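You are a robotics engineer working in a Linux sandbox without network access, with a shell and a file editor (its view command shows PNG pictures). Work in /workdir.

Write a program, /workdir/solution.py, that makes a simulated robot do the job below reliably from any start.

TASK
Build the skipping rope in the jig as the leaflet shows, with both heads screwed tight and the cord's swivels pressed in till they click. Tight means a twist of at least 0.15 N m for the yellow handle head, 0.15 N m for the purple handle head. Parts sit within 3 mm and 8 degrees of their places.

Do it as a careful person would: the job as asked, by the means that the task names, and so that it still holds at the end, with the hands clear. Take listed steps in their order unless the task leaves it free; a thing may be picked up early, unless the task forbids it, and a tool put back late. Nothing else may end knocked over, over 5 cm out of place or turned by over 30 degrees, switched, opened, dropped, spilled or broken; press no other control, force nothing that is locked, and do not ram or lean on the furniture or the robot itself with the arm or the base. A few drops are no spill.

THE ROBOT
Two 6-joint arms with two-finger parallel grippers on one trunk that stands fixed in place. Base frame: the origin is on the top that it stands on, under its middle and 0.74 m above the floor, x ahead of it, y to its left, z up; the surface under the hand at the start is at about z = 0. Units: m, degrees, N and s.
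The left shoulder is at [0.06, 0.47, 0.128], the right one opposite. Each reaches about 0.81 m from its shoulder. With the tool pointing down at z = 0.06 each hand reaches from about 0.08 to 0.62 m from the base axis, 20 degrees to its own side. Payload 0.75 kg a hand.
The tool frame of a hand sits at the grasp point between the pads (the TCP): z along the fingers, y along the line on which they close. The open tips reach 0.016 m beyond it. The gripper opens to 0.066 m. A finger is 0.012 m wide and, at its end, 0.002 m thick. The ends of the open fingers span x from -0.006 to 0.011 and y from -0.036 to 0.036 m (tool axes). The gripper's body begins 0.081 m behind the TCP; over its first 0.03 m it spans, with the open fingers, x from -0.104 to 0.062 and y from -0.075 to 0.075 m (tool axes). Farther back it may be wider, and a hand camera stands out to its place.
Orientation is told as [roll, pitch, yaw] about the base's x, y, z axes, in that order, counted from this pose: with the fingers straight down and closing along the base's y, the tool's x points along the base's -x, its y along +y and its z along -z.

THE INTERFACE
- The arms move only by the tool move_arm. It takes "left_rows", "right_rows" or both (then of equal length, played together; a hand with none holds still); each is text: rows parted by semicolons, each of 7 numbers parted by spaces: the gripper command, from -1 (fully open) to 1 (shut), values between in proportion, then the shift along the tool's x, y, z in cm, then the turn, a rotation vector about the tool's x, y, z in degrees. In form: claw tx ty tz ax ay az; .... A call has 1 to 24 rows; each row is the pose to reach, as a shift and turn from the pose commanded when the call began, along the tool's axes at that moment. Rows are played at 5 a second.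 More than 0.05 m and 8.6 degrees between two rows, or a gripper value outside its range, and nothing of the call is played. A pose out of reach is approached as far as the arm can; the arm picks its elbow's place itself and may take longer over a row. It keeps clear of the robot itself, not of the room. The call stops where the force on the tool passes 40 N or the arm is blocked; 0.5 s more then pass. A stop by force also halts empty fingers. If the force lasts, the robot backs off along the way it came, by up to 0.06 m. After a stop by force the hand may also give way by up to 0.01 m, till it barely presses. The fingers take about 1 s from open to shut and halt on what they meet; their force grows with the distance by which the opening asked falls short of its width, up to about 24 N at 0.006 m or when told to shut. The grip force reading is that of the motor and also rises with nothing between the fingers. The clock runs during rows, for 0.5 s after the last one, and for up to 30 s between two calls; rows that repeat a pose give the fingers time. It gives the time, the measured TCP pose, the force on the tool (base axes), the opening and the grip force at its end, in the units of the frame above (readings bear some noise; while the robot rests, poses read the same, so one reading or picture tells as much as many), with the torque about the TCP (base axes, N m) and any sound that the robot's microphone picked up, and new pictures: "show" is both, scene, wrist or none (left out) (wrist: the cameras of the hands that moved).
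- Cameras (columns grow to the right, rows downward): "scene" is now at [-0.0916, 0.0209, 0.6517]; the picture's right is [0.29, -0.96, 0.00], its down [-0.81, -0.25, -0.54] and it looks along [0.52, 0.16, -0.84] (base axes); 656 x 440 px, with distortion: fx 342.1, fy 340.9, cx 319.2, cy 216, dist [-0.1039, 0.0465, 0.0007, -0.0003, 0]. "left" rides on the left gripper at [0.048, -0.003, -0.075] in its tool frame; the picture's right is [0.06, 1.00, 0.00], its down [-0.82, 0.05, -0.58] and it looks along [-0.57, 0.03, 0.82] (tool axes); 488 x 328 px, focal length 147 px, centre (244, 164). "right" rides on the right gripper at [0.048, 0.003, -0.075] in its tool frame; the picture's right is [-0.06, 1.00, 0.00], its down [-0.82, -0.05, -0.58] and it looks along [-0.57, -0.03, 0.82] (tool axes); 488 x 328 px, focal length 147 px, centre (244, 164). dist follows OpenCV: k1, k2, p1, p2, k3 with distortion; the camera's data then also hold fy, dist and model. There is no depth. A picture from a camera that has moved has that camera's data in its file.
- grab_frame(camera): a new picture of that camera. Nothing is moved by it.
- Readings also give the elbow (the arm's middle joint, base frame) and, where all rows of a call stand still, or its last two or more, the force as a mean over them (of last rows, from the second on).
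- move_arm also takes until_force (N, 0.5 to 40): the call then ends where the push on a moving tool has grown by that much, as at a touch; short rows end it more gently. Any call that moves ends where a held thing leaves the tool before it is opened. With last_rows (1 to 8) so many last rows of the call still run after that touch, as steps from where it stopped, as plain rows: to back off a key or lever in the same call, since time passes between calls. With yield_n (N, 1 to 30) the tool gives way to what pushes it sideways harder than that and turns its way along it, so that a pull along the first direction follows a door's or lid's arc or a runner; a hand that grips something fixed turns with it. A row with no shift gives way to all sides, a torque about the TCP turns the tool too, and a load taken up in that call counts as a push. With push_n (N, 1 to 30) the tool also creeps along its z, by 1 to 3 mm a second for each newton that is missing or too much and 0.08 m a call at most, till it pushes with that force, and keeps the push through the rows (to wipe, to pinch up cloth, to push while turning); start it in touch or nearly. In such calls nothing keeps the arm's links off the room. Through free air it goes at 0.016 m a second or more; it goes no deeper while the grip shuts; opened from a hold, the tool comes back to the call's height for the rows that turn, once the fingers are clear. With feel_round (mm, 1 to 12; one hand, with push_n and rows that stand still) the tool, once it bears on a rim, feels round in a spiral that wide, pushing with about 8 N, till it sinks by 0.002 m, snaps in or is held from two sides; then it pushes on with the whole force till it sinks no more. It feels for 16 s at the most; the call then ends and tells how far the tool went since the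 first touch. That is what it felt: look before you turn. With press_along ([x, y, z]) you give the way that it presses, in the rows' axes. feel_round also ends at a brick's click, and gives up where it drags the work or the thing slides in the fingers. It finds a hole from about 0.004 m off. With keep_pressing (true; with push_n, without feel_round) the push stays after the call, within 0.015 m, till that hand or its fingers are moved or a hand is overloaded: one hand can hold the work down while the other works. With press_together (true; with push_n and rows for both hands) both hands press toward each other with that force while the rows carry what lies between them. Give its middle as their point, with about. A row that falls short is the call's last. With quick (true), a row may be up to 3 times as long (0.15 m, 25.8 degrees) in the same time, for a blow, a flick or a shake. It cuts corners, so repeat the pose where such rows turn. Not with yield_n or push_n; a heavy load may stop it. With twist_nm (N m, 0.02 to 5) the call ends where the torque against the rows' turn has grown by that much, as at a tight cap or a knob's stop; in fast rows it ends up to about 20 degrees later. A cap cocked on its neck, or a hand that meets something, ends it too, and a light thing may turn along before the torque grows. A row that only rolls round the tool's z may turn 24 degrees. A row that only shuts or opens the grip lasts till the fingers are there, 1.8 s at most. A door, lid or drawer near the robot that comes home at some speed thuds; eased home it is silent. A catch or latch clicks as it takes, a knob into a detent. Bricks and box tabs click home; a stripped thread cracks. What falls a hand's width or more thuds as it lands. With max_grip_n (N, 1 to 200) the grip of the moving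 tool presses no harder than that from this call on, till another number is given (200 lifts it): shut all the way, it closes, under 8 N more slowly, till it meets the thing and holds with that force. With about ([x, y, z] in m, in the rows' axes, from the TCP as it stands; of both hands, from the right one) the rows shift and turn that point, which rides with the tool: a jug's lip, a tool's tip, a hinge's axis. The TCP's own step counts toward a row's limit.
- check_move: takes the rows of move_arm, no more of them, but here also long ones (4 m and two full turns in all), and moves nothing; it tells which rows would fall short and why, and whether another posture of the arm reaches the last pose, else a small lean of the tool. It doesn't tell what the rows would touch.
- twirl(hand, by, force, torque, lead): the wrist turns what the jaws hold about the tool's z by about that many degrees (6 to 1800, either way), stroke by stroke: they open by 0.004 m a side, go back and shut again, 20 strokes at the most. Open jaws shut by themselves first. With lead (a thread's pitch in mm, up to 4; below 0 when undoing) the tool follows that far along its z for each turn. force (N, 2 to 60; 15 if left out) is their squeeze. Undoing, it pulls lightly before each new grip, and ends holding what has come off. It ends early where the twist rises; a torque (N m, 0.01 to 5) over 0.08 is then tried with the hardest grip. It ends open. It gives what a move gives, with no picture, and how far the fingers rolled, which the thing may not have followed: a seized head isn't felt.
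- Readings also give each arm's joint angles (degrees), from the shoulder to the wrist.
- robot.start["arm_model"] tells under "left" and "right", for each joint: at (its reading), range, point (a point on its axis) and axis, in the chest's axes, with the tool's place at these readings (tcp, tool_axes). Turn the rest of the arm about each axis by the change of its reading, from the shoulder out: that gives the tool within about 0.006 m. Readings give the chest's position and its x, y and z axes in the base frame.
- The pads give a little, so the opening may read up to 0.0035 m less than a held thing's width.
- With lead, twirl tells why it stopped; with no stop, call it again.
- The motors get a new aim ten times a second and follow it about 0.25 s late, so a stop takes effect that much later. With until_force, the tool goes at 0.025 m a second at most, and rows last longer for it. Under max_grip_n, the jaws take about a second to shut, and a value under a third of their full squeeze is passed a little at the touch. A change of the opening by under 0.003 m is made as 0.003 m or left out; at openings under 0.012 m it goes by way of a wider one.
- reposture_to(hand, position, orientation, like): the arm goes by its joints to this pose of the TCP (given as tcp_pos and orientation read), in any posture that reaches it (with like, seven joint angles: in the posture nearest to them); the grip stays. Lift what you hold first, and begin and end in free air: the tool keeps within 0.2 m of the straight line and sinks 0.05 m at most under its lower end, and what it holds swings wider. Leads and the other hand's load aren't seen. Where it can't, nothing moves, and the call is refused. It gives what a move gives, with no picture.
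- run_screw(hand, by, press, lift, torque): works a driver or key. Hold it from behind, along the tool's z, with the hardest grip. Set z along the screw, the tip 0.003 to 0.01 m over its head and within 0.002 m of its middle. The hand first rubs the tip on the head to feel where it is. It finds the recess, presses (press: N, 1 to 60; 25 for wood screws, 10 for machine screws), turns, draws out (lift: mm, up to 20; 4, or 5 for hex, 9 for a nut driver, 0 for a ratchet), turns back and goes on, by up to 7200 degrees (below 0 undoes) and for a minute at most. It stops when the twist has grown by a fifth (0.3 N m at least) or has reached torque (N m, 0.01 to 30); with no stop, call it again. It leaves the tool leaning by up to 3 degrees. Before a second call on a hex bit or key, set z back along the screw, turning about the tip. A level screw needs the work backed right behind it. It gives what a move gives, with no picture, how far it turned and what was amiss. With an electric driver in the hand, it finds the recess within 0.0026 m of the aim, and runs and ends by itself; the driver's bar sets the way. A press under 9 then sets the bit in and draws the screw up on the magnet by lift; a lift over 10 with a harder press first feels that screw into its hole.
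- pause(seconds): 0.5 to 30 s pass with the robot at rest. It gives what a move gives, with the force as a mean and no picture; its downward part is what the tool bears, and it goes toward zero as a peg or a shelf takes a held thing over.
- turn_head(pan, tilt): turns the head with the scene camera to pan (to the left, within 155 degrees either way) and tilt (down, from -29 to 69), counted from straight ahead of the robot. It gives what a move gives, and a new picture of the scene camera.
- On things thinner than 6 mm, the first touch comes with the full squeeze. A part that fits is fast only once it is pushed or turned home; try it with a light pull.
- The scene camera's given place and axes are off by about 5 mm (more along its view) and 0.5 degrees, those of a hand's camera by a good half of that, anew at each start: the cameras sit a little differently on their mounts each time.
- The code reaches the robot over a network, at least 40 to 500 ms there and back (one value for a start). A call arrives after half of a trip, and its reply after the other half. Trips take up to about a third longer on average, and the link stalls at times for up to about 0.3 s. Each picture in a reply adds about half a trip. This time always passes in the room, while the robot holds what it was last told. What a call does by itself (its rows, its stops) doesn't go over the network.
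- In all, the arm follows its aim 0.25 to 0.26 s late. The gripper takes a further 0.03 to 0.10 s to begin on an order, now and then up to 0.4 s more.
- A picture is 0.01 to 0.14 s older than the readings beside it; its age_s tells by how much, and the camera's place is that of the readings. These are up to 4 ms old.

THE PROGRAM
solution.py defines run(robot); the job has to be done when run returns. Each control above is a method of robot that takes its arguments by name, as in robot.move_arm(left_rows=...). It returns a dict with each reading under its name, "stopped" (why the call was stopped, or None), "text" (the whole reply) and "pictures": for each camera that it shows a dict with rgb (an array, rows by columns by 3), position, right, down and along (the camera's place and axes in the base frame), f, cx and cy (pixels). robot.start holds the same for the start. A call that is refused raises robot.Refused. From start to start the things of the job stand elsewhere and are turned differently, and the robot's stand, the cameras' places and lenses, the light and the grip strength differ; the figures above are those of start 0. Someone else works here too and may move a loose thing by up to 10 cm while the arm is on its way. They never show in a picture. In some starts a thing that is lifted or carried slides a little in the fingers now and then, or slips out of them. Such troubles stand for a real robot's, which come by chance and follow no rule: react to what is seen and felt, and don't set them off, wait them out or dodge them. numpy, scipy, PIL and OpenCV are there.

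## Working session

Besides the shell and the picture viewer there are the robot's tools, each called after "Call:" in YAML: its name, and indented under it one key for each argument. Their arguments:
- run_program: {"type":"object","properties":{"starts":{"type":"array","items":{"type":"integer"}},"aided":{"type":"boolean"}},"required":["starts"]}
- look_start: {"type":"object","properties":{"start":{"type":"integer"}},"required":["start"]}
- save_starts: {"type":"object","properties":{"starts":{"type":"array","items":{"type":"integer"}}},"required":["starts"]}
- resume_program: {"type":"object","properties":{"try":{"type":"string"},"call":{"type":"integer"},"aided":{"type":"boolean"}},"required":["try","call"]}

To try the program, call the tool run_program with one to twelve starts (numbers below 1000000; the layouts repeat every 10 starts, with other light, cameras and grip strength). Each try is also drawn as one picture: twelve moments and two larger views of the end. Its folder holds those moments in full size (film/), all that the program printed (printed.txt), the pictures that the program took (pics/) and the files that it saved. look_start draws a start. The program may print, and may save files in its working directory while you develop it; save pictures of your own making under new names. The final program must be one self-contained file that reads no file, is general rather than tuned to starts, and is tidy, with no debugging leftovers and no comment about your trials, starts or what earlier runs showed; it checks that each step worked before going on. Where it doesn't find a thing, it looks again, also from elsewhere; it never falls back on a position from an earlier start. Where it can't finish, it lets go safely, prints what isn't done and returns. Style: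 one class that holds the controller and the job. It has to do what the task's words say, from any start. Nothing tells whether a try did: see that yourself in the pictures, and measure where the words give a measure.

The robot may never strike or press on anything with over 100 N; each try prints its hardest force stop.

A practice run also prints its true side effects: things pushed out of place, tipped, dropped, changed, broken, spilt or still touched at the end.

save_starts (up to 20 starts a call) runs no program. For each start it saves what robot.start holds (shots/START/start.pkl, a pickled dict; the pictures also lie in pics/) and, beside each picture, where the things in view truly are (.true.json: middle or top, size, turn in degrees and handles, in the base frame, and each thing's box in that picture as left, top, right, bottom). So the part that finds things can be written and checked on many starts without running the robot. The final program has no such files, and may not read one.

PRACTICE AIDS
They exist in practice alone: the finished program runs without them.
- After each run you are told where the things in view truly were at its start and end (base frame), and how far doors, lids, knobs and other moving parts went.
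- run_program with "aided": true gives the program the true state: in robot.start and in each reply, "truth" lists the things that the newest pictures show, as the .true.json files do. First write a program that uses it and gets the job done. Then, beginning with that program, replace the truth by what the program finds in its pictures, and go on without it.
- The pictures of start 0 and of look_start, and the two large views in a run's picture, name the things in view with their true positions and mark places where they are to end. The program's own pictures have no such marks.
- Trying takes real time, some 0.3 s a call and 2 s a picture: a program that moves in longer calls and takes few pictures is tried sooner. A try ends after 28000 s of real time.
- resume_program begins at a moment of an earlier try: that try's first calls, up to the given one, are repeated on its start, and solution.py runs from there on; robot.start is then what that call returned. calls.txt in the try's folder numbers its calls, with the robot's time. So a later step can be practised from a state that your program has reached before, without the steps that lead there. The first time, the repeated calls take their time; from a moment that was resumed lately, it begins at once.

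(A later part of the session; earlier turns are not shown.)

Call:
run_program:
  starts: [140,141,142,143,144,145,146,147,148,149,151,155]
  aided: false

```text
start 140: the program ran to its end; ended at 1186 s after 905 calls; force stops 0; side effects: none; picture: runs/035_start140/film.png
truly, at the start (base frame, m): yellow handle core middle [0.171, -0.078, 0.072], turned -57.0 degrees; purple handle core middle [0.138, -0.027, 0.072], turned -57.0 degrees; purple foam ring middle [0.187, 0.432, 0.009], turned -127.0 degrees; yellow foam ring middle [0.25, 0.513, 0.009], turned -87.0 degrees; purple foam ring middle [0.321, 0.307, 0.009], turned -94.0 degrees; yellow foam ring middle [0.387, 0.358, 0.009], turned -58.0 degrees; yellow foam ring middle [0.245, 0.424, 0.009], turned -69.0 degrees; purple foam ring middle [0.26, 0.293, 0.009], turned -85.0 degrees; yellow foam ring middle [0.323, 0.525, 0.009], turned -107.0 degrees; purple foam ring middle [0.5, 0.174, 0.009], turned -66.0 degrees; yellow foam ring middle [0.376, 0.503, 0.009], turned -112.0 degrees; purple foam ring middle [0.373, 0.421, 0.009], turned -108.0 degrees; skip counter middle [0.462, 0.349, 0.017], turned -67.0 degrees; yellow handle head middle [0.459, 0.294, 0.019], turned -94.0 degrees; yellow swivel middle [0.204, -0.128, 0.026], turned -57.0 degrees; purple handle head middle [0.455, 0.469, 0.019], turned -88.0 degrees
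truly, at the end (base frame, m): yellow handle core middle [0.338, 0.188, 0.076], turned 0.0 degrees; purple foam ring middle [0.338, 0.092, 0.125], turned -166.0 degrees; yellow foam ring middle [0.338, 0.188, 0.091], turned -145.0 degrees; purple foam ring middle [0.338, 0.189, 0.04], turned -116.0 degrees; yellow foam ring middle [0.337, 0.092, 0.04], turned -89.0 degrees; yellow foam ring middle [0.338, 0.189, 0.057], turned -106.0 degrees; purple foam ring middle [0.338, 0.189, 0.074], turned -102.0 degrees; yellow foam ring middle [0.338, 0.092, 0.108], turned -171.0 degrees; purple foam ring middle [0.338, 0.092, 0.057], turned -91.0 degrees; yellow foam ring middle [0.338, 0.092, 0.074], turned -177.0 degrees; purple foam ring middle [0.338, 0.092, 0.091], turned -154.0 degrees; skip counter middle [0.338, 0.188, 0.117], turned -88.0 degrees; yellow handle head middle [0.338, 0.188, 0.153], turned 156.0 degrees; yellow swivel middle [0.338, 0.188, 0.178], turned -89.0 degrees; purple handle head middle [0.338, 0.092, 0.153], turned 0.0 degrees; purple swivel middle [0.338, 0.092, 0.178], turned -95.0 degrees
The skipping rope is built.

start 141: the program ran to its end; ended at 1695 s after 1173 calls; force stops 0; side effects: none; picture: runs/035_start141/film.png
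truly, at the start (base frame, m): yellow handle core middle [0.194, -0.056, 0.072], turned -129.0 degrees; purple handle core middle [0.231, -0.009, 0.072], turned -129.0 degrees; purple foam ring middle [0.219, 0.41, 0.009], turned -97.0 degrees; yellow foam ring middle [0.252, 0.494, 0.009], turned -121.0 degrees; purple foam ring middle [0.388, 0.205, 0.009], turned -127.0 degrees; yellow foam ring middle [0.287, 0.3, 0.009], turned -88.0 degrees; yellow foam ring middle [0.459, 0.387, 0.009], turned -57.0 degrees; purple foam ring middle [0.181, 0.328, 0.009], turned -78.0 degrees; yellow foam ring middle [0.346, 0.566, 0.009], turned -81.0 degrees; purple foam ring middle [0.29, 0.248, 0.009], turned -69.0 degrees; yellow foam ring middle [0.37, 0.407, 0.009], turned -128.0 degrees; purple foam ring middle [0.357, 0.345, 0.009], turned -99.0 degrees; skip counter middle [0.458, 0.307, 0.017], turned -121.0 degrees; yellow handle head middle [0.501, 0.249, 0.019], turned -73.0 degrees; yellow swivel middle [0.156, -0.103, 0.026], turned -129.0 degrees; purple handle head middle [0.431, 0.516, 0.019], turned -93.0 degrees
truly, at the end (base frame, m): purple foam ring middle [0.337, 0.092, 0.091], turned -129.0 degrees; yellow foam ring middle [0.337, 0.188, 0.091], turned -180.0 degrees; purple foam ring middle [0.337, 0.092, 0.125], turned 178.0 degrees; yellow foam ring middle [0.337, 0.091, 0.04], turned -84.0 degrees; yellow foam ring middle [0.337, 0.092, 0.074], turned 39.0 degrees; purple foam ring middle [0.338, 0.188, 0.074], turned -81.0 degrees; yellow foam ring middle [0.338, 0.092, 0.108], turned -158.0 degrees; purple foam ring middle [0.338, 0.188, 0.04], turned -24.0 degrees; yellow foam ring middle [0.338, 0.187, 0.057], turned -153.0 degrees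; purple foam ring middle [0.338, 0.091, 0.057], turned -134.0 degrees; skip counter middle [0.338, 0.188, 0.117], turned -88.0 degrees; yellow handle head middle [0.338, 0.188, 0.153], turned 104.0 degrees; yellow swivel middle [0.338, 0.188, 0.178], turned -93.0 degrees; purple handle head middle [0.338, 0.092, 0.153], turned -165.0 degrees; purple swivel middle [0.338, 0.092, 0.178], turned -90.0 degrees; blue score bar middle [0.253, -0.405, 0.013], turned -90.0 degrees
The skipping rope is built.

start 142: the program ran to its end; ended at 1534 s after 1076 calls; force stops 0; side effects: none; picture: runs/035_start142/film.png
truly, at the start (base frame, m): yellow handle core middle [0.182, -0.1, 0.072], turned -114.0 degrees; purple handle core middle [0.207, -0.045, 0.072], turned -114.0 degrees; purple foam ring middle [0.2, 0.507, 0.009], turned -68.0 degrees; yellow foam ring middle [0.259, 0.549, 0.009], turned -108.0 degrees; purple foam ring middle [0.196, 0.234, 0.009], turned -69.0 degrees; yellow foam ring middle [0.457, 0.242, 0.009], turned -104.0 degrees; yellow foam ring middle [0.269, 0.299, 0.009], turned -94.0 degrees; purple foam ring middle [0.214, 0.341, 0.009], turned -66.0 degrees; yellow foam ring middle [0.446, 0.571, 0.009], turned -67.0 degrees; purple foam ring middle [0.412, 0.308, 0.009], turned -101.0 degrees; yellow foam ring middle [0.369, 0.362, 0.009], turned -58.0 degrees; purple foam ring middle [0.36, 0.307, 0.009], turned -94.0 degrees; skip counter middle [0.424, 0.361, 0.017], turned -91.0 degrees; yellow handle head middle [0.379, 0.239, 0.019], turned -66.0 degrees; yellow swivel middle [0.158, -0.155, 0.026], turned -114.0 degrees; purple handle head middle [0.437, 0.493, 0.019], turned -99.0 degrees
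truly, at the end (base frame, m): purple handle core middle [0.338, 0.092, 0.076], turned -90.0 degrees; purple foam ring middle [0.339, 0.092, 0.125], turned -143.0 degrees; yellow foam ring middle [0.338, 0.189, 0.091], turned 178.0 degrees; purple foam ring middle [0.338, 0.092, 0.057], turned -61.0 degrees; yellow foam ring middle [0.338, 0.092, 0.04], turned -147.0 degrees; yellow foam ring middle [0.338, 0.189, 0.057], turned -119.0 degrees; purple foam ring middle [0.338, 0.092, 0.091], turned -92.0 degrees; yellow foam ring middle [0.338, 0.092, 0.108], turned 105.0 degrees; purple foam ring middle [0.338, 0.189, 0.074], turned -73.0 degrees; yellow foam ring middle [0.339, 0.092, 0.074], turned -93.0 degrees; purple foam ring middle [0.337, 0.188, 0.04], turned -103.0 degrees; skip counter middle [0.338, 0.189, 0.117], turned -91.0 degrees; yellow handle head middle [0.338, 0.188, 0.153], turned -46.0 degrees; yellow swivel middle [0.338, 0.188, 0.178], turned -89.0 degrees; purple handle head middle [0.338, 0.092, 0.153], turned 80.0 degrees; purple swivel middle [0.338, 0.092, 0.178], turned -86.0 degrees
The skipping rope is built.

start 143: the program ran to its end; ended at 1387 s after 1026 calls; force stops 0; side effects: none; picture: runs/035_start143/film.png
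truly, at the start (base frame, m): yellow handle core middle [0.289, -0.131, 0.072], turned -94.0 degrees; purple handle core middle [0.294, -0.071, 0.072], turned -94.0 degrees; purple foam ring middle [0.283, 0.486, 0.009], turned -87.0 degrees; yellow foam ring middle [0.361, 0.574, 0.009], turned -87.0 degrees; purple foam ring middle [0.234, 0.233, 0.009], turned -109.0 degrees; yellow foam ring middle [0.276, 0.305, 0.009], turned -66.0 degrees; yellow foam ring middle [0.356, 0.361, 0.009], turned -98.0 degrees; purple foam ring middle [0.238, 0.376, 0.009], turned -76.0 degrees; yellow foam ring middle [0.19, 0.574, 0.009], turned -84.0 degrees; purple foam ring middle [0.339, 0.294, 0.009], turned -101.0 degrees; yellow foam ring middle [0.384, 0.466, 0.009], turned -56.0 degrees; purple foam ring middle [0.326, 0.428, 0.009], turned -57.0 degrees; skip counter middle [0.446, 0.398, 0.017], turned -61.0 degrees; yellow handle head middle [0.455, 0.221, 0.019], turned -115.0 degrees; yellow swivel middle [0.285, -0.191, 0.026], turned -94.0 degrees; purple handle head middle [0.451, 0.506, 0.019], turned -64.0 degrees
truly, at the end (base frame, m): purple foam ring middle [0.338, 0.092, 0.125], turned -155.0 degrees; yellow foam ring middle [0.338, 0.189, 0.091], turned -163.0 degrees; purple foam ring middle [0.337, 0.092, 0.057], turned -110.0 degrees; yellow foam ring middle [0.337, 0.092, 0.04], turned -101.0 degrees; yellow foam ring middle [0.338, 0.189, 0.057], turned -123.0 degrees; purple foam ring middle [0.338, 0.189, 0.074], turned -91.0 degrees; yellow foam ring middle [0.338, 0.092, 0.108], turned 179.0 degrees; purple foam ring middle [0.338, 0.189, 0.04], turned -122.0 degrees; yellow foam ring middle [0.338, 0.092, 0.074], turned -120.0 degrees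; purple foam ring middle [0.337, 0.092, 0.091], turned -99.0 degrees; skip counter middle [0.338, 0.189, 0.117], turned -87.0 degrees; yellow handle head middle [0.338, 0.188, 0.153], turned 8.0 degrees; yellow swivel middle [0.338, 0.188, 0.178], turned -92.0 degrees; purple handle head middle [0.338, 0.092, 0.153], turned 154.0 degrees; purple swivel middle [0.338, 0.092, 0.178], turned -86.0 degrees; blue score bar middle [0.253, -0.405, 0.013], turned -90.0 degrees
The skipping rope is built.

start 144: the program ran to its end; ended at 1590 s after 1031 calls; force stops 0; side effects: none; picture: runs/035_start144/film.png
truly, at the start (base frame, m): yellow handle core middle [0.317, -0.108, 0.072], turned -78.0 degrees; purple handle core middle [0.305, -0.049, 0.072], turned -78.0 degrees; purple foam ring middle [0.313, 0.483, 0.009], turned -117.0 degrees; yellow foam ring middle [0.242, 0.524, 0.009], turned -69.0 degrees; purple foam ring middle [0.282, 0.194, 0.009], turned -127.0 degrees; yellow foam ring middle [0.422, 0.245, 0.009], turned -95.0 degrees; yellow foam ring middle [0.353, 0.39, 0.009], turned -111.0 degrees; purple foam ring middle [0.29, 0.286, 0.009], turned -111.0 degrees; yellow foam ring middle [0.386, 0.558, 0.009], turned -63.0 degrees; purple foam ring middle [0.363, 0.311, 0.009], turned -73.0 degrees; yellow foam ring middle [0.471, 0.496, 0.009], turned -114.0 degrees; purple foam ring middle [0.233, 0.323, 0.009], turned -115.0 degrees; skip counter middle [0.468, 0.436, 0.017], turned -99.0 degrees; yellow handle head middle [0.531, 0.184, 0.019], turned -57.0 degrees; yellow swivel middle [0.329, -0.167, 0.026], turned -78.0 degrees; purple handle head middle [0.443, 0.337, 0.019], turned -62.0 degrees
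truly, at the end (base frame, m): purple foam ring middle [0.338, 0.092, 0.125], turned 169.0 degrees; yellow foam ring middle [0.338, 0.189, 0.091], turned -139.0 degrees; purple foam ring middle [0.338, 0.188, 0.04], turned 24.0 degrees; yellow foam ring middle [0.338, 0.092, 0.04], turned -128.0 degrees; yellow foam ring middle [0.338, 0.188, 0.057], turned -153.0 degrees; purple foam ring middle [0.338, 0.092, 0.057], turned -133.0 degrees; yellow foam ring middle [0.337, 0.092, 0.108], turned -142.0 degrees; purple foam ring middle [0.338, 0.189, 0.074], turned -88.0 degrees; yellow foam ring middle [0.338, 0.092, 0.074], turned 47.0 degrees; purple foam ring middle [0.338, 0.092, 0.091], turned -135.0 degrees; skip counter middle [0.338, 0.189, 0.117], turned -91.0 degrees; yellow handle head middle [0.338, 0.188, 0.153], turned 74.0 degrees; yellow swivel middle [0.338, 0.188, 0.178], turned -88.0 degrees; purple handle head middle [0.338, 0.092, 0.153], turned -15.0 degrees; purple swivel middle [0.338, 0.092, 0.178], turned -94.0 degrees; blue score bar middle [0.253, -0.405, 0.013], turned -90.0 degrees
The skipping rope is built.

start 145: the program ran to its end; ended at 1576 s after 1081 calls; force stops 0; side effects: none; picture: runs/035_start145/film.png
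truly, at the start (base frame, m): yellow handle core middle [0.273, -0.121, 0.072], turned -66.0 degrees; purple handle core middle [0.248, -0.066, 0.072], turned -66.0 degrees; purple foam ring middle [0.248, 0.513, 0.009], turned -100.0 degrees; yellow foam ring middle [0.467, 0.515, 0.009], turned -97.0 degrees; purple foam ring middle [0.209, 0.216, 0.009], turned -92.0 degrees; yellow foam ring middle [0.265, 0.31, 0.009], turned -123.0 degrees; yellow foam ring middle [0.373, 0.369, 0.009], turned -116.0 degrees; purple foam ring middle [0.252, 0.4, 0.009], turned -64.0 degrees; yellow foam ring middle [0.335, 0.57, 0.009], turned -87.0 degrees; purple foam ring middle [0.295, 0.253, 0.009], turned -95.0 degrees; yellow foam ring middle [0.34, 0.497, 0.009], turned -106.0 degrees; purple foam ring middle [0.185, 0.428, 0.009], turned -108.0 degrees; skip counter middle [0.455, 0.39, 0.017], turned -93.0 degrees; yellow handle head middle [0.415, 0.222, 0.019], turned -78.0 degrees; yellow swivel middle [0.297, -0.175, 0.026], turned -66.0 degrees; purple handle head middle [0.44, 0.45, 0.019], turned -128.0 degrees
truly, at the end (base frame, m): purple foam ring middle [0.338, 0.092, 0.125], turned -168.0 degrees; yellow foam ring middle [0.338, 0.188, 0.091], turned 69.0 degrees; purple foam ring middle [0.338, 0.092, 0.057], turned -92.0 degrees; yellow foam ring middle [0.338, 0.092, 0.04], turned -134.0 degrees; yellow foam ring middle [0.338, 0.187, 0.057], turned -148.0 degrees; purple foam ring middle [0.338, 0.188, 0.074], turned -94.0 degrees; yellow foam ring middle [0.338, 0.092, 0.108], turned -169.0 degrees; purple foam ring middle [0.338, 0.189, 0.04], turned -121.0 degrees; yellow foam ring middle [0.338, 0.092, 0.074], turned -167.0 degrees;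 purple foam ring middle [0.338, 0.092, 0.091], turned -150.0 degrees; skip counter middle [0.338, 0.188, 0.117], turned -88.0 degrees; yellow handle head middle [0.338, 0.188, 0.153], turned 42.0 degrees; yellow swivel middle [0.338, 0.188, 0.178], turned -94.0 degrees; purple handle head middle [0.338, 0.092, 0.153], turned 86.0 degrees; purple swivel middle [0.338, 0.092, 0.178], turned -90.0 degrees; blue score bar middle [0.253, -0.405, 0.013], turned -90.0 degrees
The skipping rope is built.

start 146: the program ran to its end; ended at 2045 s after 1548 calls; force stops 0; side effects: none; picture: runs/035_start146/film.png
truly, at the start (base frame, m): yellow handle core middle [0.316, -0.128, 0.072], turned -100.0 degrees; purple handle core middle [0.326, -0.069, 0.072], turned -100.0 degrees; purple foam ring middle [0.178, 0.423, 0.009], turned -66.0 degrees; yellow foam ring middle [0.439, 0.536, 0.009], turned -88.0 degrees; purple foam ring middle [0.389, 0.197, 0.009], turned -86.0 degrees; yellow foam ring middle [0.383, 0.367, 0.009], turned -101.0 degrees; yellow foam ring middle [0.436, 0.398, 0.009], turned -115.0 degrees; purple foam ring middle [0.274, 0.322, 0.009], turned -79.0 degrees; yellow foam ring middle [0.271, 0.478, 0.009], turned -59.0 degrees; purple foam ring middle [0.285, 0.241, 0.009], turned -87.0 degrees; yellow foam ring middle [0.38, 0.477, 0.009], turned -99.0 degrees; purple foam ring middle [0.319, 0.409, 0.009], turned -94.0 degrees; skip counter middle [0.446, 0.311, 0.017], turned -88.0 degrees; yellow handle head middle [0.539, 0.199, 0.019], turned -101.0 degrees; yellow swivel middle [0.306, -0.187, 0.026], turned -100.0 degrees; purple handle head middle [0.455, 0.463, 0.019], turned -106.0 degrees
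truly, at the end (base frame, m): purple foam ring middle [0.338, 0.093, 0.125], turned -133.0 degrees; yellow foam ring middle [0.338, 0.092, 0.108], turned 101.0 degrees; purple foam ring middle [0.338, 0.188, 0.04], turned -153.0 degrees; yellow foam ring middle [0.338, 0.093, 0.04], turned -140.0 degrees; yellow foam ring middle [0.338, 0.188, 0.057], turned 161.0 degrees; purple foam ring middle [0.337, 0.188, 0.074], turned -93.0 degrees; yellow foam ring middle [0.338, 0.188, 0.091], turned -111.0 degrees; purple foam ring middle [0.338, 0.093, 0.057], turned -140.0 degrees; yellow foam ring middle [0.338, 0.093, 0.074], turned -164.0 degrees; purple foam ring middle [0.338, 0.092, 0.091], turned -144.0 degrees; skip counter middle [0.338, 0.188, 0.117], turned -87.0 degrees; yellow handle head middle [0.338, 0.188, 0.153], turned 46.0 degrees; yellow swivel middle [0.338, 0.188, 0.178], turned -90.0 degrees; purple handle head middle [0.338, 0.092, 0.153], turned 65.0 degrees; purple swivel middle [0.338, 0.092, 0.178], turned -97.0 degrees; blue score bar middle [0.253, -0.405, 0.013], turned -90.0 degrees
The skipping rope is built.

start 147: the program ran to its end; ended at 1500 s after 1156 calls; force stops 0; side effects: none; picture: runs/035_start147/film.png
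truly, at the start (base frame, m): yellow handle core middle [0.168, -0.106, 0.072], turned -96.0 degrees; purple handle core middle [0.174, -0.046, 0.072], turned -96.0 degrees; purple foam ring middle [0.437, 0.519, 0.009], turned -119.0 degrees; yellow foam ring middle [0.383, 0.569, 0.009], turned -107.0 degrees; purple foam ring middle [0.201, 0.267, 0.009], turned -83.0 degrees; yellow foam ring middle [0.265, 0.253, 0.009], turned -64.0 degrees; yellow foam ring middle [0.271, 0.309, 0.009], turned -87.0 degrees; purple foam ring middle [0.181, 0.316, 0.009], turned -93.0 degrees; yellow foam ring middle [0.243, 0.587, 0.009], turned -94.0 degrees; purple foam ring middle [0.331, 0.285, 0.009], turned -87.0 degrees; yellow foam ring middle [0.25, 0.374, 0.009], turned -116.0 degrees; purple foam ring middle [0.186, 0.396, 0.009], turned -69.0 degrees; skip counter middle [0.426, 0.367, 0.017], turned -115.0 degrees; yellow handle head middle [0.434, 0.262, 0.019], turned -114.0 degrees; yellow swivel middle [0.161, -0.165, 0.026], turned -96.0 degrees; purple handle head middle [0.47, 0.465, 0.019], turned -85.0 degrees
truly, at the end (base frame, m): purple foam ring middle [0.338, 0.092, 0.125], turned -129.0 degrees; yellow foam ring middle [0.338, 0.188, 0.091], turned -174.0 degrees; purple foam ring middle [0.338, 0.092, 0.057], turned -90.0 degrees; yellow foam ring middle [0.338, 0.092, 0.04], turned -52.0 degrees; yellow foam ring middle [0.338, 0.188, 0.057], turned -88.0 degrees; purple foam ring middle [0.338, 0.189, 0.074], turned -89.0 degrees; yellow foam ring middle [0.338, 0.092, 0.108], turned -176.0 degrees; purple foam ring middle [0.338, 0.189, 0.04], turned -115.0 degrees; yellow foam ring middle [0.338, 0.092, 0.074], turned -142.0 degrees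; purple foam ring middle [0.338, 0.092, 0.091], turned -91.0 degrees; skip counter middle [0.338, 0.188, 0.117], turned -90.0 degrees; yellow handle head middle [0.338, 0.188, 0.153], turned 13.0 degrees; yellow swivel middle [0.338, 0.188, 0.178], turned -89.0 degrees; purple handle head middle [0.338, 0.092, 0.153], turned 81.0 degrees; purple swivel middle [0.338, 0.092, 0.178], turned -85.0 degrees; blue score bar middle [0.253, -0.405, 0.013], turned -90.0 degrees
The skipping rope is built.

start 148: the program ran to its end; ended at 1455 s after 1051 calls; force stops 0; side effects: none; picture: runs/035_start148/film.png
truly, at the start (base frame, m): yellow handle core middle [0.292, -0.102, 0.072], turned -92.0 degrees; purple handle core middle [0.294, -0.042, 0.072], turned -92.0 degrees; purple foam ring middle [0.195, 0.508, 0.009], turned -107.0 degrees; yellow foam ring middle [0.266, 0.476, 0.009], turned -101.0 degrees; purple foam ring middle [0.179, 0.195, 0.009], turned -50.0 degrees; yellow foam ring middle [0.217, 0.251, 0.009], turned -61.0 degrees; yellow foam ring middle [0.226, 0.305, 0.009], turned -107.0 degrees; purple foam ring middle [0.334, 0.406, 0.009], turned -89.0 degrees; yellow foam ring middle [0.291, 0.603, 0.009], turned -103.0 degrees; purple foam ring middle [0.352, 0.209, 0.009], turned -82.0 degrees; yellow foam ring middle [0.319, 0.533, 0.009], turned -82.0 degrees; purple foam ring middle [0.375, 0.349, 0.009], turned -68.0 degrees; skip counter middle [0.428, 0.362, 0.017], turned -85.0 degrees; yellow handle head middle [0.425, 0.303, 0.019], turned -85.0 degrees; yellow swivel middle [0.29, -0.162, 0.026], turned -92.0 degrees; purple handle head middle [0.388, 0.475, 0.019], turned -81.0 degrees
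truly, at the end (base frame, m): purple foam ring middle [0.288, 0.091, 0.125], turned 173.0 degrees; yellow foam ring middle [0.288, 0.091, 0.074], turned -167.0 degrees; purple foam ring middle [0.288, 0.092, 0.057], turned -57.0 degrees; yellow foam ring middle [0.288, 0.092, 0.04], turned -59.0 degrees; yellow foam ring middle [0.289, 0.188, 0.057], turned -132.0 degrees; purple foam ring middle [0.288, 0.091, 0.091], turned -139.0 degrees; yellow foam ring middle [0.288, 0.092, 0.108], turned 161.0 degrees; purple foam ring middle [0.288, 0.188, 0.04], turned -130.0 degrees; yellow foam ring middle [0.289, 0.188, 0.091], turned -154.0 degrees; purple foam ring middle [0.288, 0.188, 0.074], turned -175.0 degrees; skip counter middle [0.288, 0.187, 0.117], turned -88.0 degrees; yellow handle head middle [0.288, 0.188, 0.153], turned 166.0 degrees; yellow swivel middle [0.288, 0.188, 0.178], turned -89.0 degrees; purple handle head middle [0.288, 0.092, 0.153], turned -101.0 degrees; purple swivel middle [0.288, 0.092, 0.178], turned -88.0 degrees; red score bar middle [0.328, -0.405, 0.013], turned -90.0 degrees
The skipping rope is built.

start 149: the program ran to its end; ended at 1396 s after 914 calls; force stops 0; side effects: none; picture: runs/035_start149/film.png
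truly, at the start (base frame, m): yellow handle core middle [0.184, -0.09, 0.072], turned -114.0 degrees; purple handle core middle [0.208, -0.035, 0.072], turned -114.0 degrees; purple foam ring middle [0.436, 0.377, 0.009], turned -127.0 degrees; yellow foam ring middle [0.26, 0.478, 0.009], turned -100.0 degrees; purple foam ring middle [0.449, 0.213, 0.009], turned -88.0 degrees; yellow foam ring middle [0.257, 0.286, 0.009], turned -96.0 degrees; yellow foam ring middle [0.305, 0.305, 0.009], turned -90.0 degrees; purple foam ring middle [0.225, 0.364, 0.009], turned -85.0 degrees; yellow foam ring middle [0.382, 0.577, 0.009], turned -64.0 degrees; purple foam ring middle [0.379, 0.341, 0.009], turned -101.0 degrees; yellow foam ring middle [0.389, 0.502, 0.009], turned -85.0 degrees; purple foam ring middle [0.337, 0.438, 0.009], turned -113.0 degrees; skip counter middle [0.454, 0.437, 0.017], turned -95.0 degrees; yellow handle head middle [0.437, 0.287, 0.019], turned -105.0 degrees; yellow swivel middle [0.16, -0.145, 0.026], turned -114.0 degrees; purple handle head middle [0.445, 0.497, 0.019], turned -104.0 degrees
truly, at the end (base frame, m): purple foam ring middle [0.338, 0.092, 0.091], turned -97.0 degrees; yellow foam ring middle [0.338, 0.093, 0.074], turned -167.0 degrees; purple foam ring middle [0.339, 0.187, 0.04], turned -142.0 degrees; yellow foam ring middle [0.337, 0.092, 0.04], turned -125.0 degrees; yellow foam ring middle [0.338, 0.188, 0.057], turned -115.0 degrees; purple foam ring middle [0.339, 0.188, 0.074], turned -119.0 degrees; yellow foam ring middle [0.338, 0.092, 0.108], turned -146.0 degrees; purple foam ring middle [0.338, 0.092, 0.057], turned -135.0 degrees; yellow foam ring middle [0.339, 0.188, 0.091], turned -164.0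 degrees; purple foam ring middle [0.338, 0.092, 0.125], turned -174.0 degrees; skip counter middle [0.339, 0.188, 0.117], turned -89.0 degrees; yellow handle head middle [0.338, 0.188, 0.153], turned 45.0 degrees; yellow swivel middle [0.338, 0.188, 0.178], turned -91.0 degrees; purple handle head middle [0.338, 0.092, 0.153], turned 118.0 degrees; purple swivel middle [0.338, 0.092, 0.178], turned -83.0 degrees; blue score bar middle [0.253, -0.405, 0.013], turned -90.0 degrees
The skipping rope is built.

start 151: the program ran to its end; ended at 1389 s after 983 calls; force stops 0; side effects: none; picture: runs/035_start151/film.png
truly, at the start (base frame, m): yellow handle core middle [0.194, -0.056, 0.072], turned -129.0 degrees; purple handle core middle [0.231, -0.009, 0.072], turned -129.0 degrees; purple foam ring middle [0.219, 0.41, 0.009], turned -97.0 degrees; yellow foam ring middle [0.252, 0.494, 0.009], turned -121.0 degrees; purple foam ring middle [0.388, 0.205, 0.009], turned -127.0 degrees; yellow foam ring middle [0.287, 0.3, 0.009], turned -88.0 degrees; yellow foam ring middle [0.459, 0.387, 0.009], turned -57.0 degrees; purple foam ring middle [0.181, 0.328, 0.009], turned -78.0 degrees; yellow foam ring middle [0.346, 0.566, 0.009], turned -81.0 degrees; purple foam ring middle [0.29, 0.248, 0.009], turned -69.0 degrees; yellow foam ring middle [0.37, 0.407, 0.009], turned -128.0 degrees; purple foam ring middle [0.357, 0.345, 0.009], turned -99.0 degrees; skip counter middle [0.458, 0.307, 0.017], turned -121.0 degrees; yellow handle head middle [0.501, 0.249, 0.019], turned -73.0 degrees; yellow swivel middle [0.156, -0.103, 0.026], turned -129.0 degrees; purple handle head middle [0.431, 0.516, 0.019], turned -93.0 degrees
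truly, at the end (base frame, m): purple foam ring middle [0.337, 0.092, 0.091], turned -123.0 degrees; yellow foam ring middle [0.338, 0.188, 0.091], turned -177.0 degrees; purple foam ring middle [0.338, 0.092, 0.125], turned -178.0 degrees; yellow foam ring middle [0.337, 0.092, 0.04], turned -101.0 degrees; yellow foam ring middle [0.337, 0.092, 0.074], turned 19.0 degrees; purple foam ring middle [0.337, 0.189, 0.074], turned -79.0 degrees; yellow foam ring middle [0.338, 0.092, 0.108], turned -159.0 degrees; purple foam ring middle [0.338, 0.188, 0.04], turned -11.0 degrees; yellow foam ring middle [0.337, 0.188, 0.057], turned -162.0 degrees; purple foam ring middle [0.338, 0.092, 0.057], turned -126.0 degrees; skip counter middle [0.338, 0.189, 0.117], turned -88.0 degrees; yellow handle head middle [0.338, 0.188, 0.153], turned 97.0 degrees; yellow swivel middle [0.338, 0.188, 0.178], turned -89.0 degrees; purple handle head middle [0.338, 0.092, 0.153], turned -138.0 degrees; purple swivel middle [0.338, 0.092, 0.178], turned -92.0 degrees; blue score bar middle [0.253, -0.405, 0.013], turned -90.0 degrees
The skipping rope is built.

start 155: the program ran to its end; ended at 1456 s after 1042 calls; force stops 0; side effects: none; picture: runs/035_start155/film.png
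truly, at the start (base frame, m): yellow handle core middle [0.273, -0.12, 0.072], turned -66.0 degrees; purple handle core middle [0.248, -0.066, 0.072], turned -66.0 degrees; purple foam ring middle [0.248, 0.513, 0.009], turned -100.0 degrees; yellow foam ring middle [0.467, 0.515, 0.009], turned -97.0 degrees; purple foam ring middle [0.209, 0.217, 0.009], turned -92.0 degrees; yellow foam ring middle [0.265, 0.31, 0.009], turned -123.0 degrees; yellow foam ring middle [0.373, 0.369, 0.009], turned -116.0 degrees; purple foam ring middle [0.252, 0.4, 0.009], turned -64.0 degrees; yellow foam ring middle [0.335, 0.57, 0.009], turned -87.0 degrees; purple foam ring middle [0.295, 0.254, 0.009], turned -95.0 degrees; yellow foam ring middle [0.34, 0.498, 0.009], turned -106.0 degrees; purple foam ring middle [0.185, 0.429, 0.009], turned -108.0 degrees; skip counter middle [0.455, 0.39, 0.017], turned -93.0 degrees; yellow handle head middle [0.415, 0.222, 0.019], turned -78.0 degrees; yellow swivel middle [0.297, -0.175, 0.026], turned -66.0 degrees; purple handle head middle [0.44, 0.45, 0.019], turned -128.0 degrees
truly, at the end (base frame, m): purple foam ring middle [0.338, 0.092, 0.125], turned -172.0 degrees; yellow foam ring middle [0.337, 0.188, 0.091], turned 70.0 degrees; purple foam ring middle [0.337, 0.093, 0.057], turned -102.0 degrees; yellow foam ring middle [0.338, 0.092, 0.04], turned -130.0 degrees; yellow foam ring middle [0.337, 0.188, 0.057], turned -146.0 degrees; purple foam ring middle [0.337, 0.188, 0.074], turned -89.0 degrees; yellow foam ring middle [0.338, 0.092, 0.108], turned -168.0 degrees; purple foam ring middle [0.337, 0.188, 0.04], turned -45.0 degrees; yellow foam ring middle [0.337, 0.092, 0.074], turned -164.0 degrees; purple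 foam ring middle [0.337, 0.092, 0.091], turned -146.0 degrees; skip counter middle [0.337, 0.188, 0.117], turned -87.0 degrees; yellow handle head middle [0.338, 0.188, 0.153], turned 43.0 degrees; yellow swivel middle [0.338, 0.188, 0.178], turned -95.0 degrees; purple handle head middle [0.338, 0.092, 0.153], turned -62.0 degrees; purple swivel middle [0.338, 0.092, 0.178], turned -87.0 degrees; blue score bar middle [0.253, -0.405, 0.013], turned -90.0 degrees
The skipping rope is built.
```

```bash
cd /workdir; for d in runs/035_*; do echo "$(basename $d): $(grep pause $d/calls.txt | cut -c1-80 | tr '\n' '|')  printed: $(cat $d/printed.txt | tr '\n' '|')"; done; ls runs/035_start146; head -5 runs/035_start146/calls.txt | cut -c1-200; cat dev/around.py; cat dev/sheet.py
```

```text
035_start140:   printed: The skipping rope is built.|
035_start141:   printed: The skipping rope is built.|
035_start142:   printed: The skipping rope is built.|
035_start143:   printed: The skipping rope is built.|
035_start144:   printed: The skipping rope is built.|
035_start145:   printed: The skipping rope is built.|
035_start146: 1258 1654.1 s pause|  printed: The skipping rope is built.|
035_start147:   printed: The skipping rope is built.|
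035_start148:   printed: The skipping rope is built.|
035_start149: 344 522.5 s pause|519 773.6 s pause|  printed: The skipping rope is built.|
035_start151:   printed: The skipping rope is built.|
035_start155:   printed: The skipping rope is built.|
calls.txt
film
film.png
pics
printed.txt
solution.py
1 1.2 s move_arm
2 3.9 s move_arm
3 5.3 s move_arm
4 7.6 s move_arm
5 8.7 s turn_head
import sys,glob,json,cv2,numpy as np,os
rows=[]
for spec in sys.argv[1:]:
    run,call=spec.split(':'); call=int(call)
    C=[l.split() for l in open(f'runs/{run}/calls.txt')]
    grabs=[(int(c[0]),c[1]) for c in C if c[3] in('grab_frame','turn_head')]
    P=sorted([p for p in glob.glob(f'runs/{run}/pics/*.png') if not os.path.basename(p).startswith('000')],key=lambda p:int(os.path.basename(p).split('_')[0]))
    if not rows: print(len(grabs),len(P),json.load(open(P[5][:-3]+'json')))
    t=float([c for c in C if int(c[0])==call][0][1])
    T=[json.load(open(p[:-3]+'json')).get('time_s',json.load(open(p[:-3]+'json')).get('clock')) for p in P]
    i=next(i for i,x in enumerate(T) if x>t) if T[0] is not None else next(i for i,g in enumerate(grabs) if g[0]>call)
    ims=[]
    for p in P[i-2:i+2]:
        im=cv2.resize(cv2.imread(p),(366,246),interpolation=cv2.INTER_AREA); cv2.putText(im,run[-2:]+' '+os.path.basename(p),(4,16),0,.5,(0,0,255),1); ims.append(im)
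    rows.append(np.hstack(ims))
cv2.imwrite('v/a.jpg',np.vstack(rows))
import sys,glob,cv2,numpy as np,os
run=sys.argv[1]; T=[]
for n in sys.argv[2:]:
    p=glob.glob(f'runs/{run}/pics/{int(n):03d}_*.png')[0]; im=cv2.imread(p)
    if 'scene' in p: im=im[120:284,200:444]
    im=cv2.resize(im,(488,328),interpolation=cv2.INTER_CUBIC); cv2.putText(im,os.path.basename(p),(4,16),0,.5,(0,0,255),1); T.append(im)
while len(T)%3: T.append(0*T[0])
cv2.imwrite('v/a.jpg',np.vstack([np.hstack(T[i:i+3]) for i in range(0,len(T),3)]))
```

View /workdir/runs/035_start146/film.png

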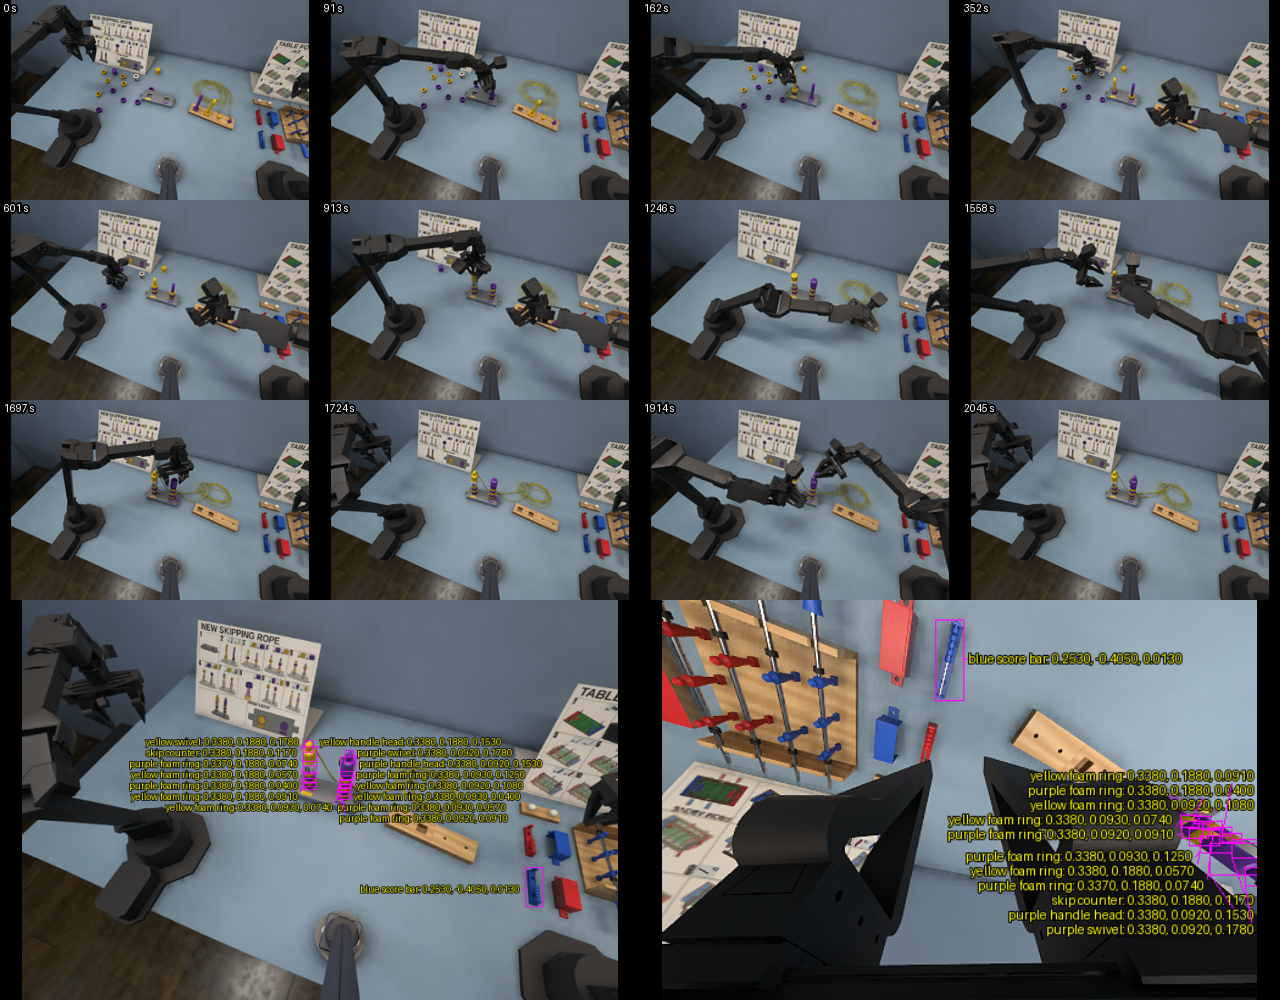

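```bash
cd /workdir; python3 dev/around.py 035_start146:1258 035_start149:344 035_start149:519 >/dev/null; sed -n 1245,1275p runs/035_start146/calls.txt | tr '\n' '|'; echo; sed -n 332,356p runs/035_start149/calls.txt | tr '\n' '|'; echo; sed -n 508,532p runs/035_start149/calls.txt | tr '\n' '|'; cmp solution.py runs/035_start146/solution.py && echo same
```

```text
1245 1635.7 s move_arm|1246 1636.9 s move_arm|1247 1638.2 s move_arm|1248 1640.0 s move_arm|1249 1641.0 s move_arm|1250 1642.2 s move_arm|1251 1643.5 s move_arm|1252 1644.8 s move_arm|1253 1646.0 s move_arm|1254 1647.2 s move_arm|1255 1648.4 s move_arm|1256 1649.7 s move_arm|1257 1651.3 s move_arm|1258 1654.1 s pause|1259 1655.1 s move_arm|1260 1655.2 s grab_frame|1261 1655.5 s grab_frame|1262 1655.9 s grab_frame|1263 1657.2 s move_arm|1264 1661.1 s move_arm|1265 1664.7 s move_arm|1266 1666.5 s move_arm|1267 1669.9 s move_arm|1268 1673.3 s move_arm|1269 1674.3 s move_arm|1270 1678.3 s move_arm|1271 1682.0 s move_arm|1272 1683.6 s move_arm|1273 1684.8 s move_arm|1274 1686.0 s move_arm|1275 1687.7 s move_arm|
332 498.2 s move_arm|333 500.4 s move_arm|334 504.1 s move_arm|335 507.6 s move_arm|336 507.9 s grab_frame|337 509.0 s check_move|338 509.3 s check_move|339 511.5 s move_arm|340 513.3 s move_arm|341 513.6 s grab_frame|342 515.8 s move_arm|343 519.8 s move_arm|344 522.5 s pause|345 523.7 s move_arm|346 523.9 s grab_frame|347 525.8 s check_move|348 526.0 s check_move|349 527.2 s move_arm|350 528.4 s move_arm|351 530.8 s move_arm|352 531.1 s grab_frame|353 533.1 s check_move|354 533.3 s check_move|355 535.7 s move_arm|356 537.0 s move_arm|
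508 752.0 s move_arm|509 757.2 s move_arm|510 757.4 s grab_frame|511 758.9 s check_move|512 759.1 s check_move|513 761.3 s move_arm|514 762.8 s move_arm|515 764.5 s move_arm|516 764.8 s grab_frame|517 767.0 s move_arm|518 770.8 s move_arm|519 773.6 s pause|520 774.7 s move_arm|521 775.0 s grab_frame|522 777.4 s check_move|523 777.6 s check_move|524 778.7 s move_arm|525 780.0 s move_arm|526 782.0 s move_arm|527 782.3 s grab_frame|528 784.6 s check_move|529 784.8 s check_move|530 787.0 s move_arm|531 788.8 s move_arm|532 789.0 s grab_frame|same
```

View /workdir/v/a.jpg

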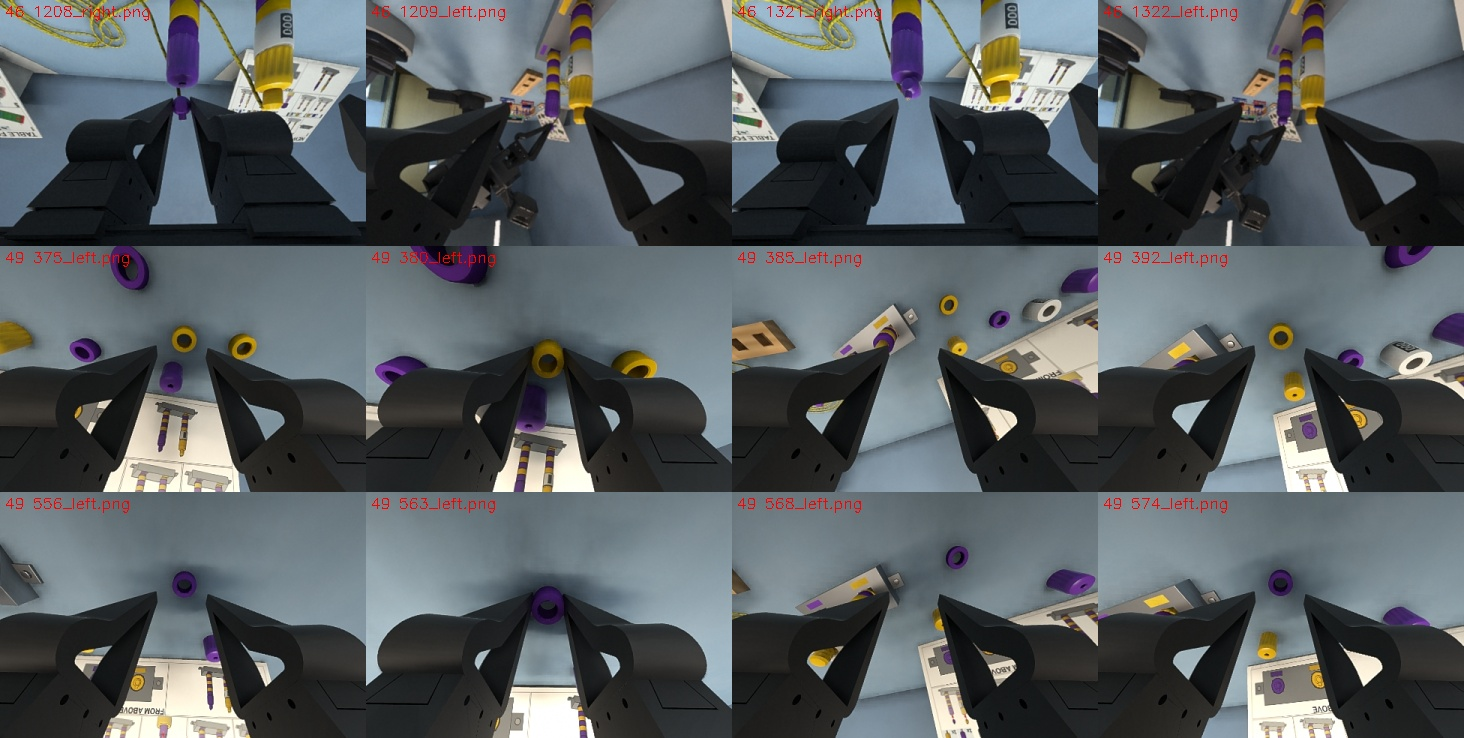

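```bash
cd /workdir; ls runs/035_start146/pics/*.png | sed 's/.*\///' | sort -n | awk -F_ '$1>=1150' | tr '\n' ' '; echo; awk '$1>=1130' runs/035_start146/calls.txt | awk '{ if ($4==p) n++; else { if (p!="") printf "%s@%s x%d | ", p, t, n; p=$4; t=$1":"$2; n=1 } } END {printf "%s@%s x%d\n", p,t,n}'
```

```text
1159_right.png 1160_left.png 1176_right.png 1177_left.png 1192_right.png 1193_left.png 1208_right.png 1209_left.png 1321_right.png 1322_left.png 1323_scene.png 1338_left.png 1339_right.png 1340_scene.png 1345_left.png 1346_right.png 1347_scene.png 1353_left.png 1354_right.png 1355_scene.png 1361_left.png 1362_right.png 1363_scene.png 1367_left.png 1368_right.png 1369_scene.png 1370_left.png 1371_right.png 1372_scene.png 1373_right.png 1375_scene.png 1381_right.png 1389_right.png 1391_right.png 1401_right.png 1408_right.png 1414_right.png 1421_right.png 1432_right.png 1433_left.png 1437_right.png 1438_left.png 1447_right.png 1448_left.png 1463_right.png 1464_left.png 1479_right.png 1480_left.png 1497_right.png 1498_left.png 1502_right.png 1503_left.png 1519_right.png 1520_left.png 1604_right.png 1607_left.png 1608_right.png 1609_scene.png 1610_left.png 1611_right.png 1612_scene.png 
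move_arm@1130:1495.8 x3 | grab_frame@1133:1498.4 x2 | move_arm@1135:1500.9 x14 | grab_frame@1149:1516.9 x2 | move_arm@1151:1519.5 x107 | pause@1258:1654.1 x1 | move_arm@1259:1655.1 x1 | grab_frame@1260:1655.2 x3 | move_arm@1263:1657.2 x14 | grab_frame@1277:1689.2 x3 | move_arm@1280:1691.9 x4 | grab_frame@1284:1696.3 x3 | move_arm@1287:1698.9 x5 | grab_frame@1292:1704.1 x3 | move_arm@1295:1706.7 x5 | grab_frame@1300:1711.9 x3 | move_arm@1303:1714.8 x3 | grab_frame@1306:1722.1 x7 | move_arm@1313:1725.4 x1 | grab_frame@1314:1725.5 x1 | check_move@1315:1730.1 x2 | move_arm@1317:1731.2 x3 | grab_frame@1320:1738.3 x1 | check_move@1321:1743.1 x2 | move_arm@1323:1745.5 x5 | grab_frame@1328:1751.5 x1 | move_arm@1329:1754.6 x1 | grab_frame@1330:1754.7 x1 | check_move@1331:1758.9 x4 | move_arm@1335:1761.8 x5 | grab_frame@1340:1771.7 x1 | check_move@1341:1773.6 x2 | move_arm@1343:1774.7 x4 | grab_frame@1347:1787.2 x1 | check_move@1348:1789.4 x2 | move_arm@1350:1790.5 x3 | grab_frame@1353:1800.9 x1 | check_move@1354:1802.4 x2 | move_arm@1356:1804.8 x4 | grab_frame@1360:1808.9 x1 | move_arm@1361:1811.1 x9 | grab_frame@1370:1830.2 x2 | move_arm@1372:1832.6 x3 | grab_frame@1375:1835.1 x2 | move_arm@1377:1837.3 x8 | grab_frame@1385:1846.0 x2 | move_arm@1387:1848.3 x14 | grab_frame@1401:1864.5 x2 | move_arm@1403:1866.9 x14 | grab_frame@1417:1883.0 x2 | move_arm@1419:1885.3 x16 | grab_frame@1435:1903.9 x2 | move_arm@1437:1906.2 x3 | grab_frame@1440:1909.0 x2 | move_arm@1442:1911.2 x14 | grab_frame@1456:1927.3 x2 | move_arm@1458:1929.4 x82 | grab_frame@1540:2035.0 x1 | move_arm@1541:2039.2 x2 | grab_frame@1543:2042.9 x6
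```

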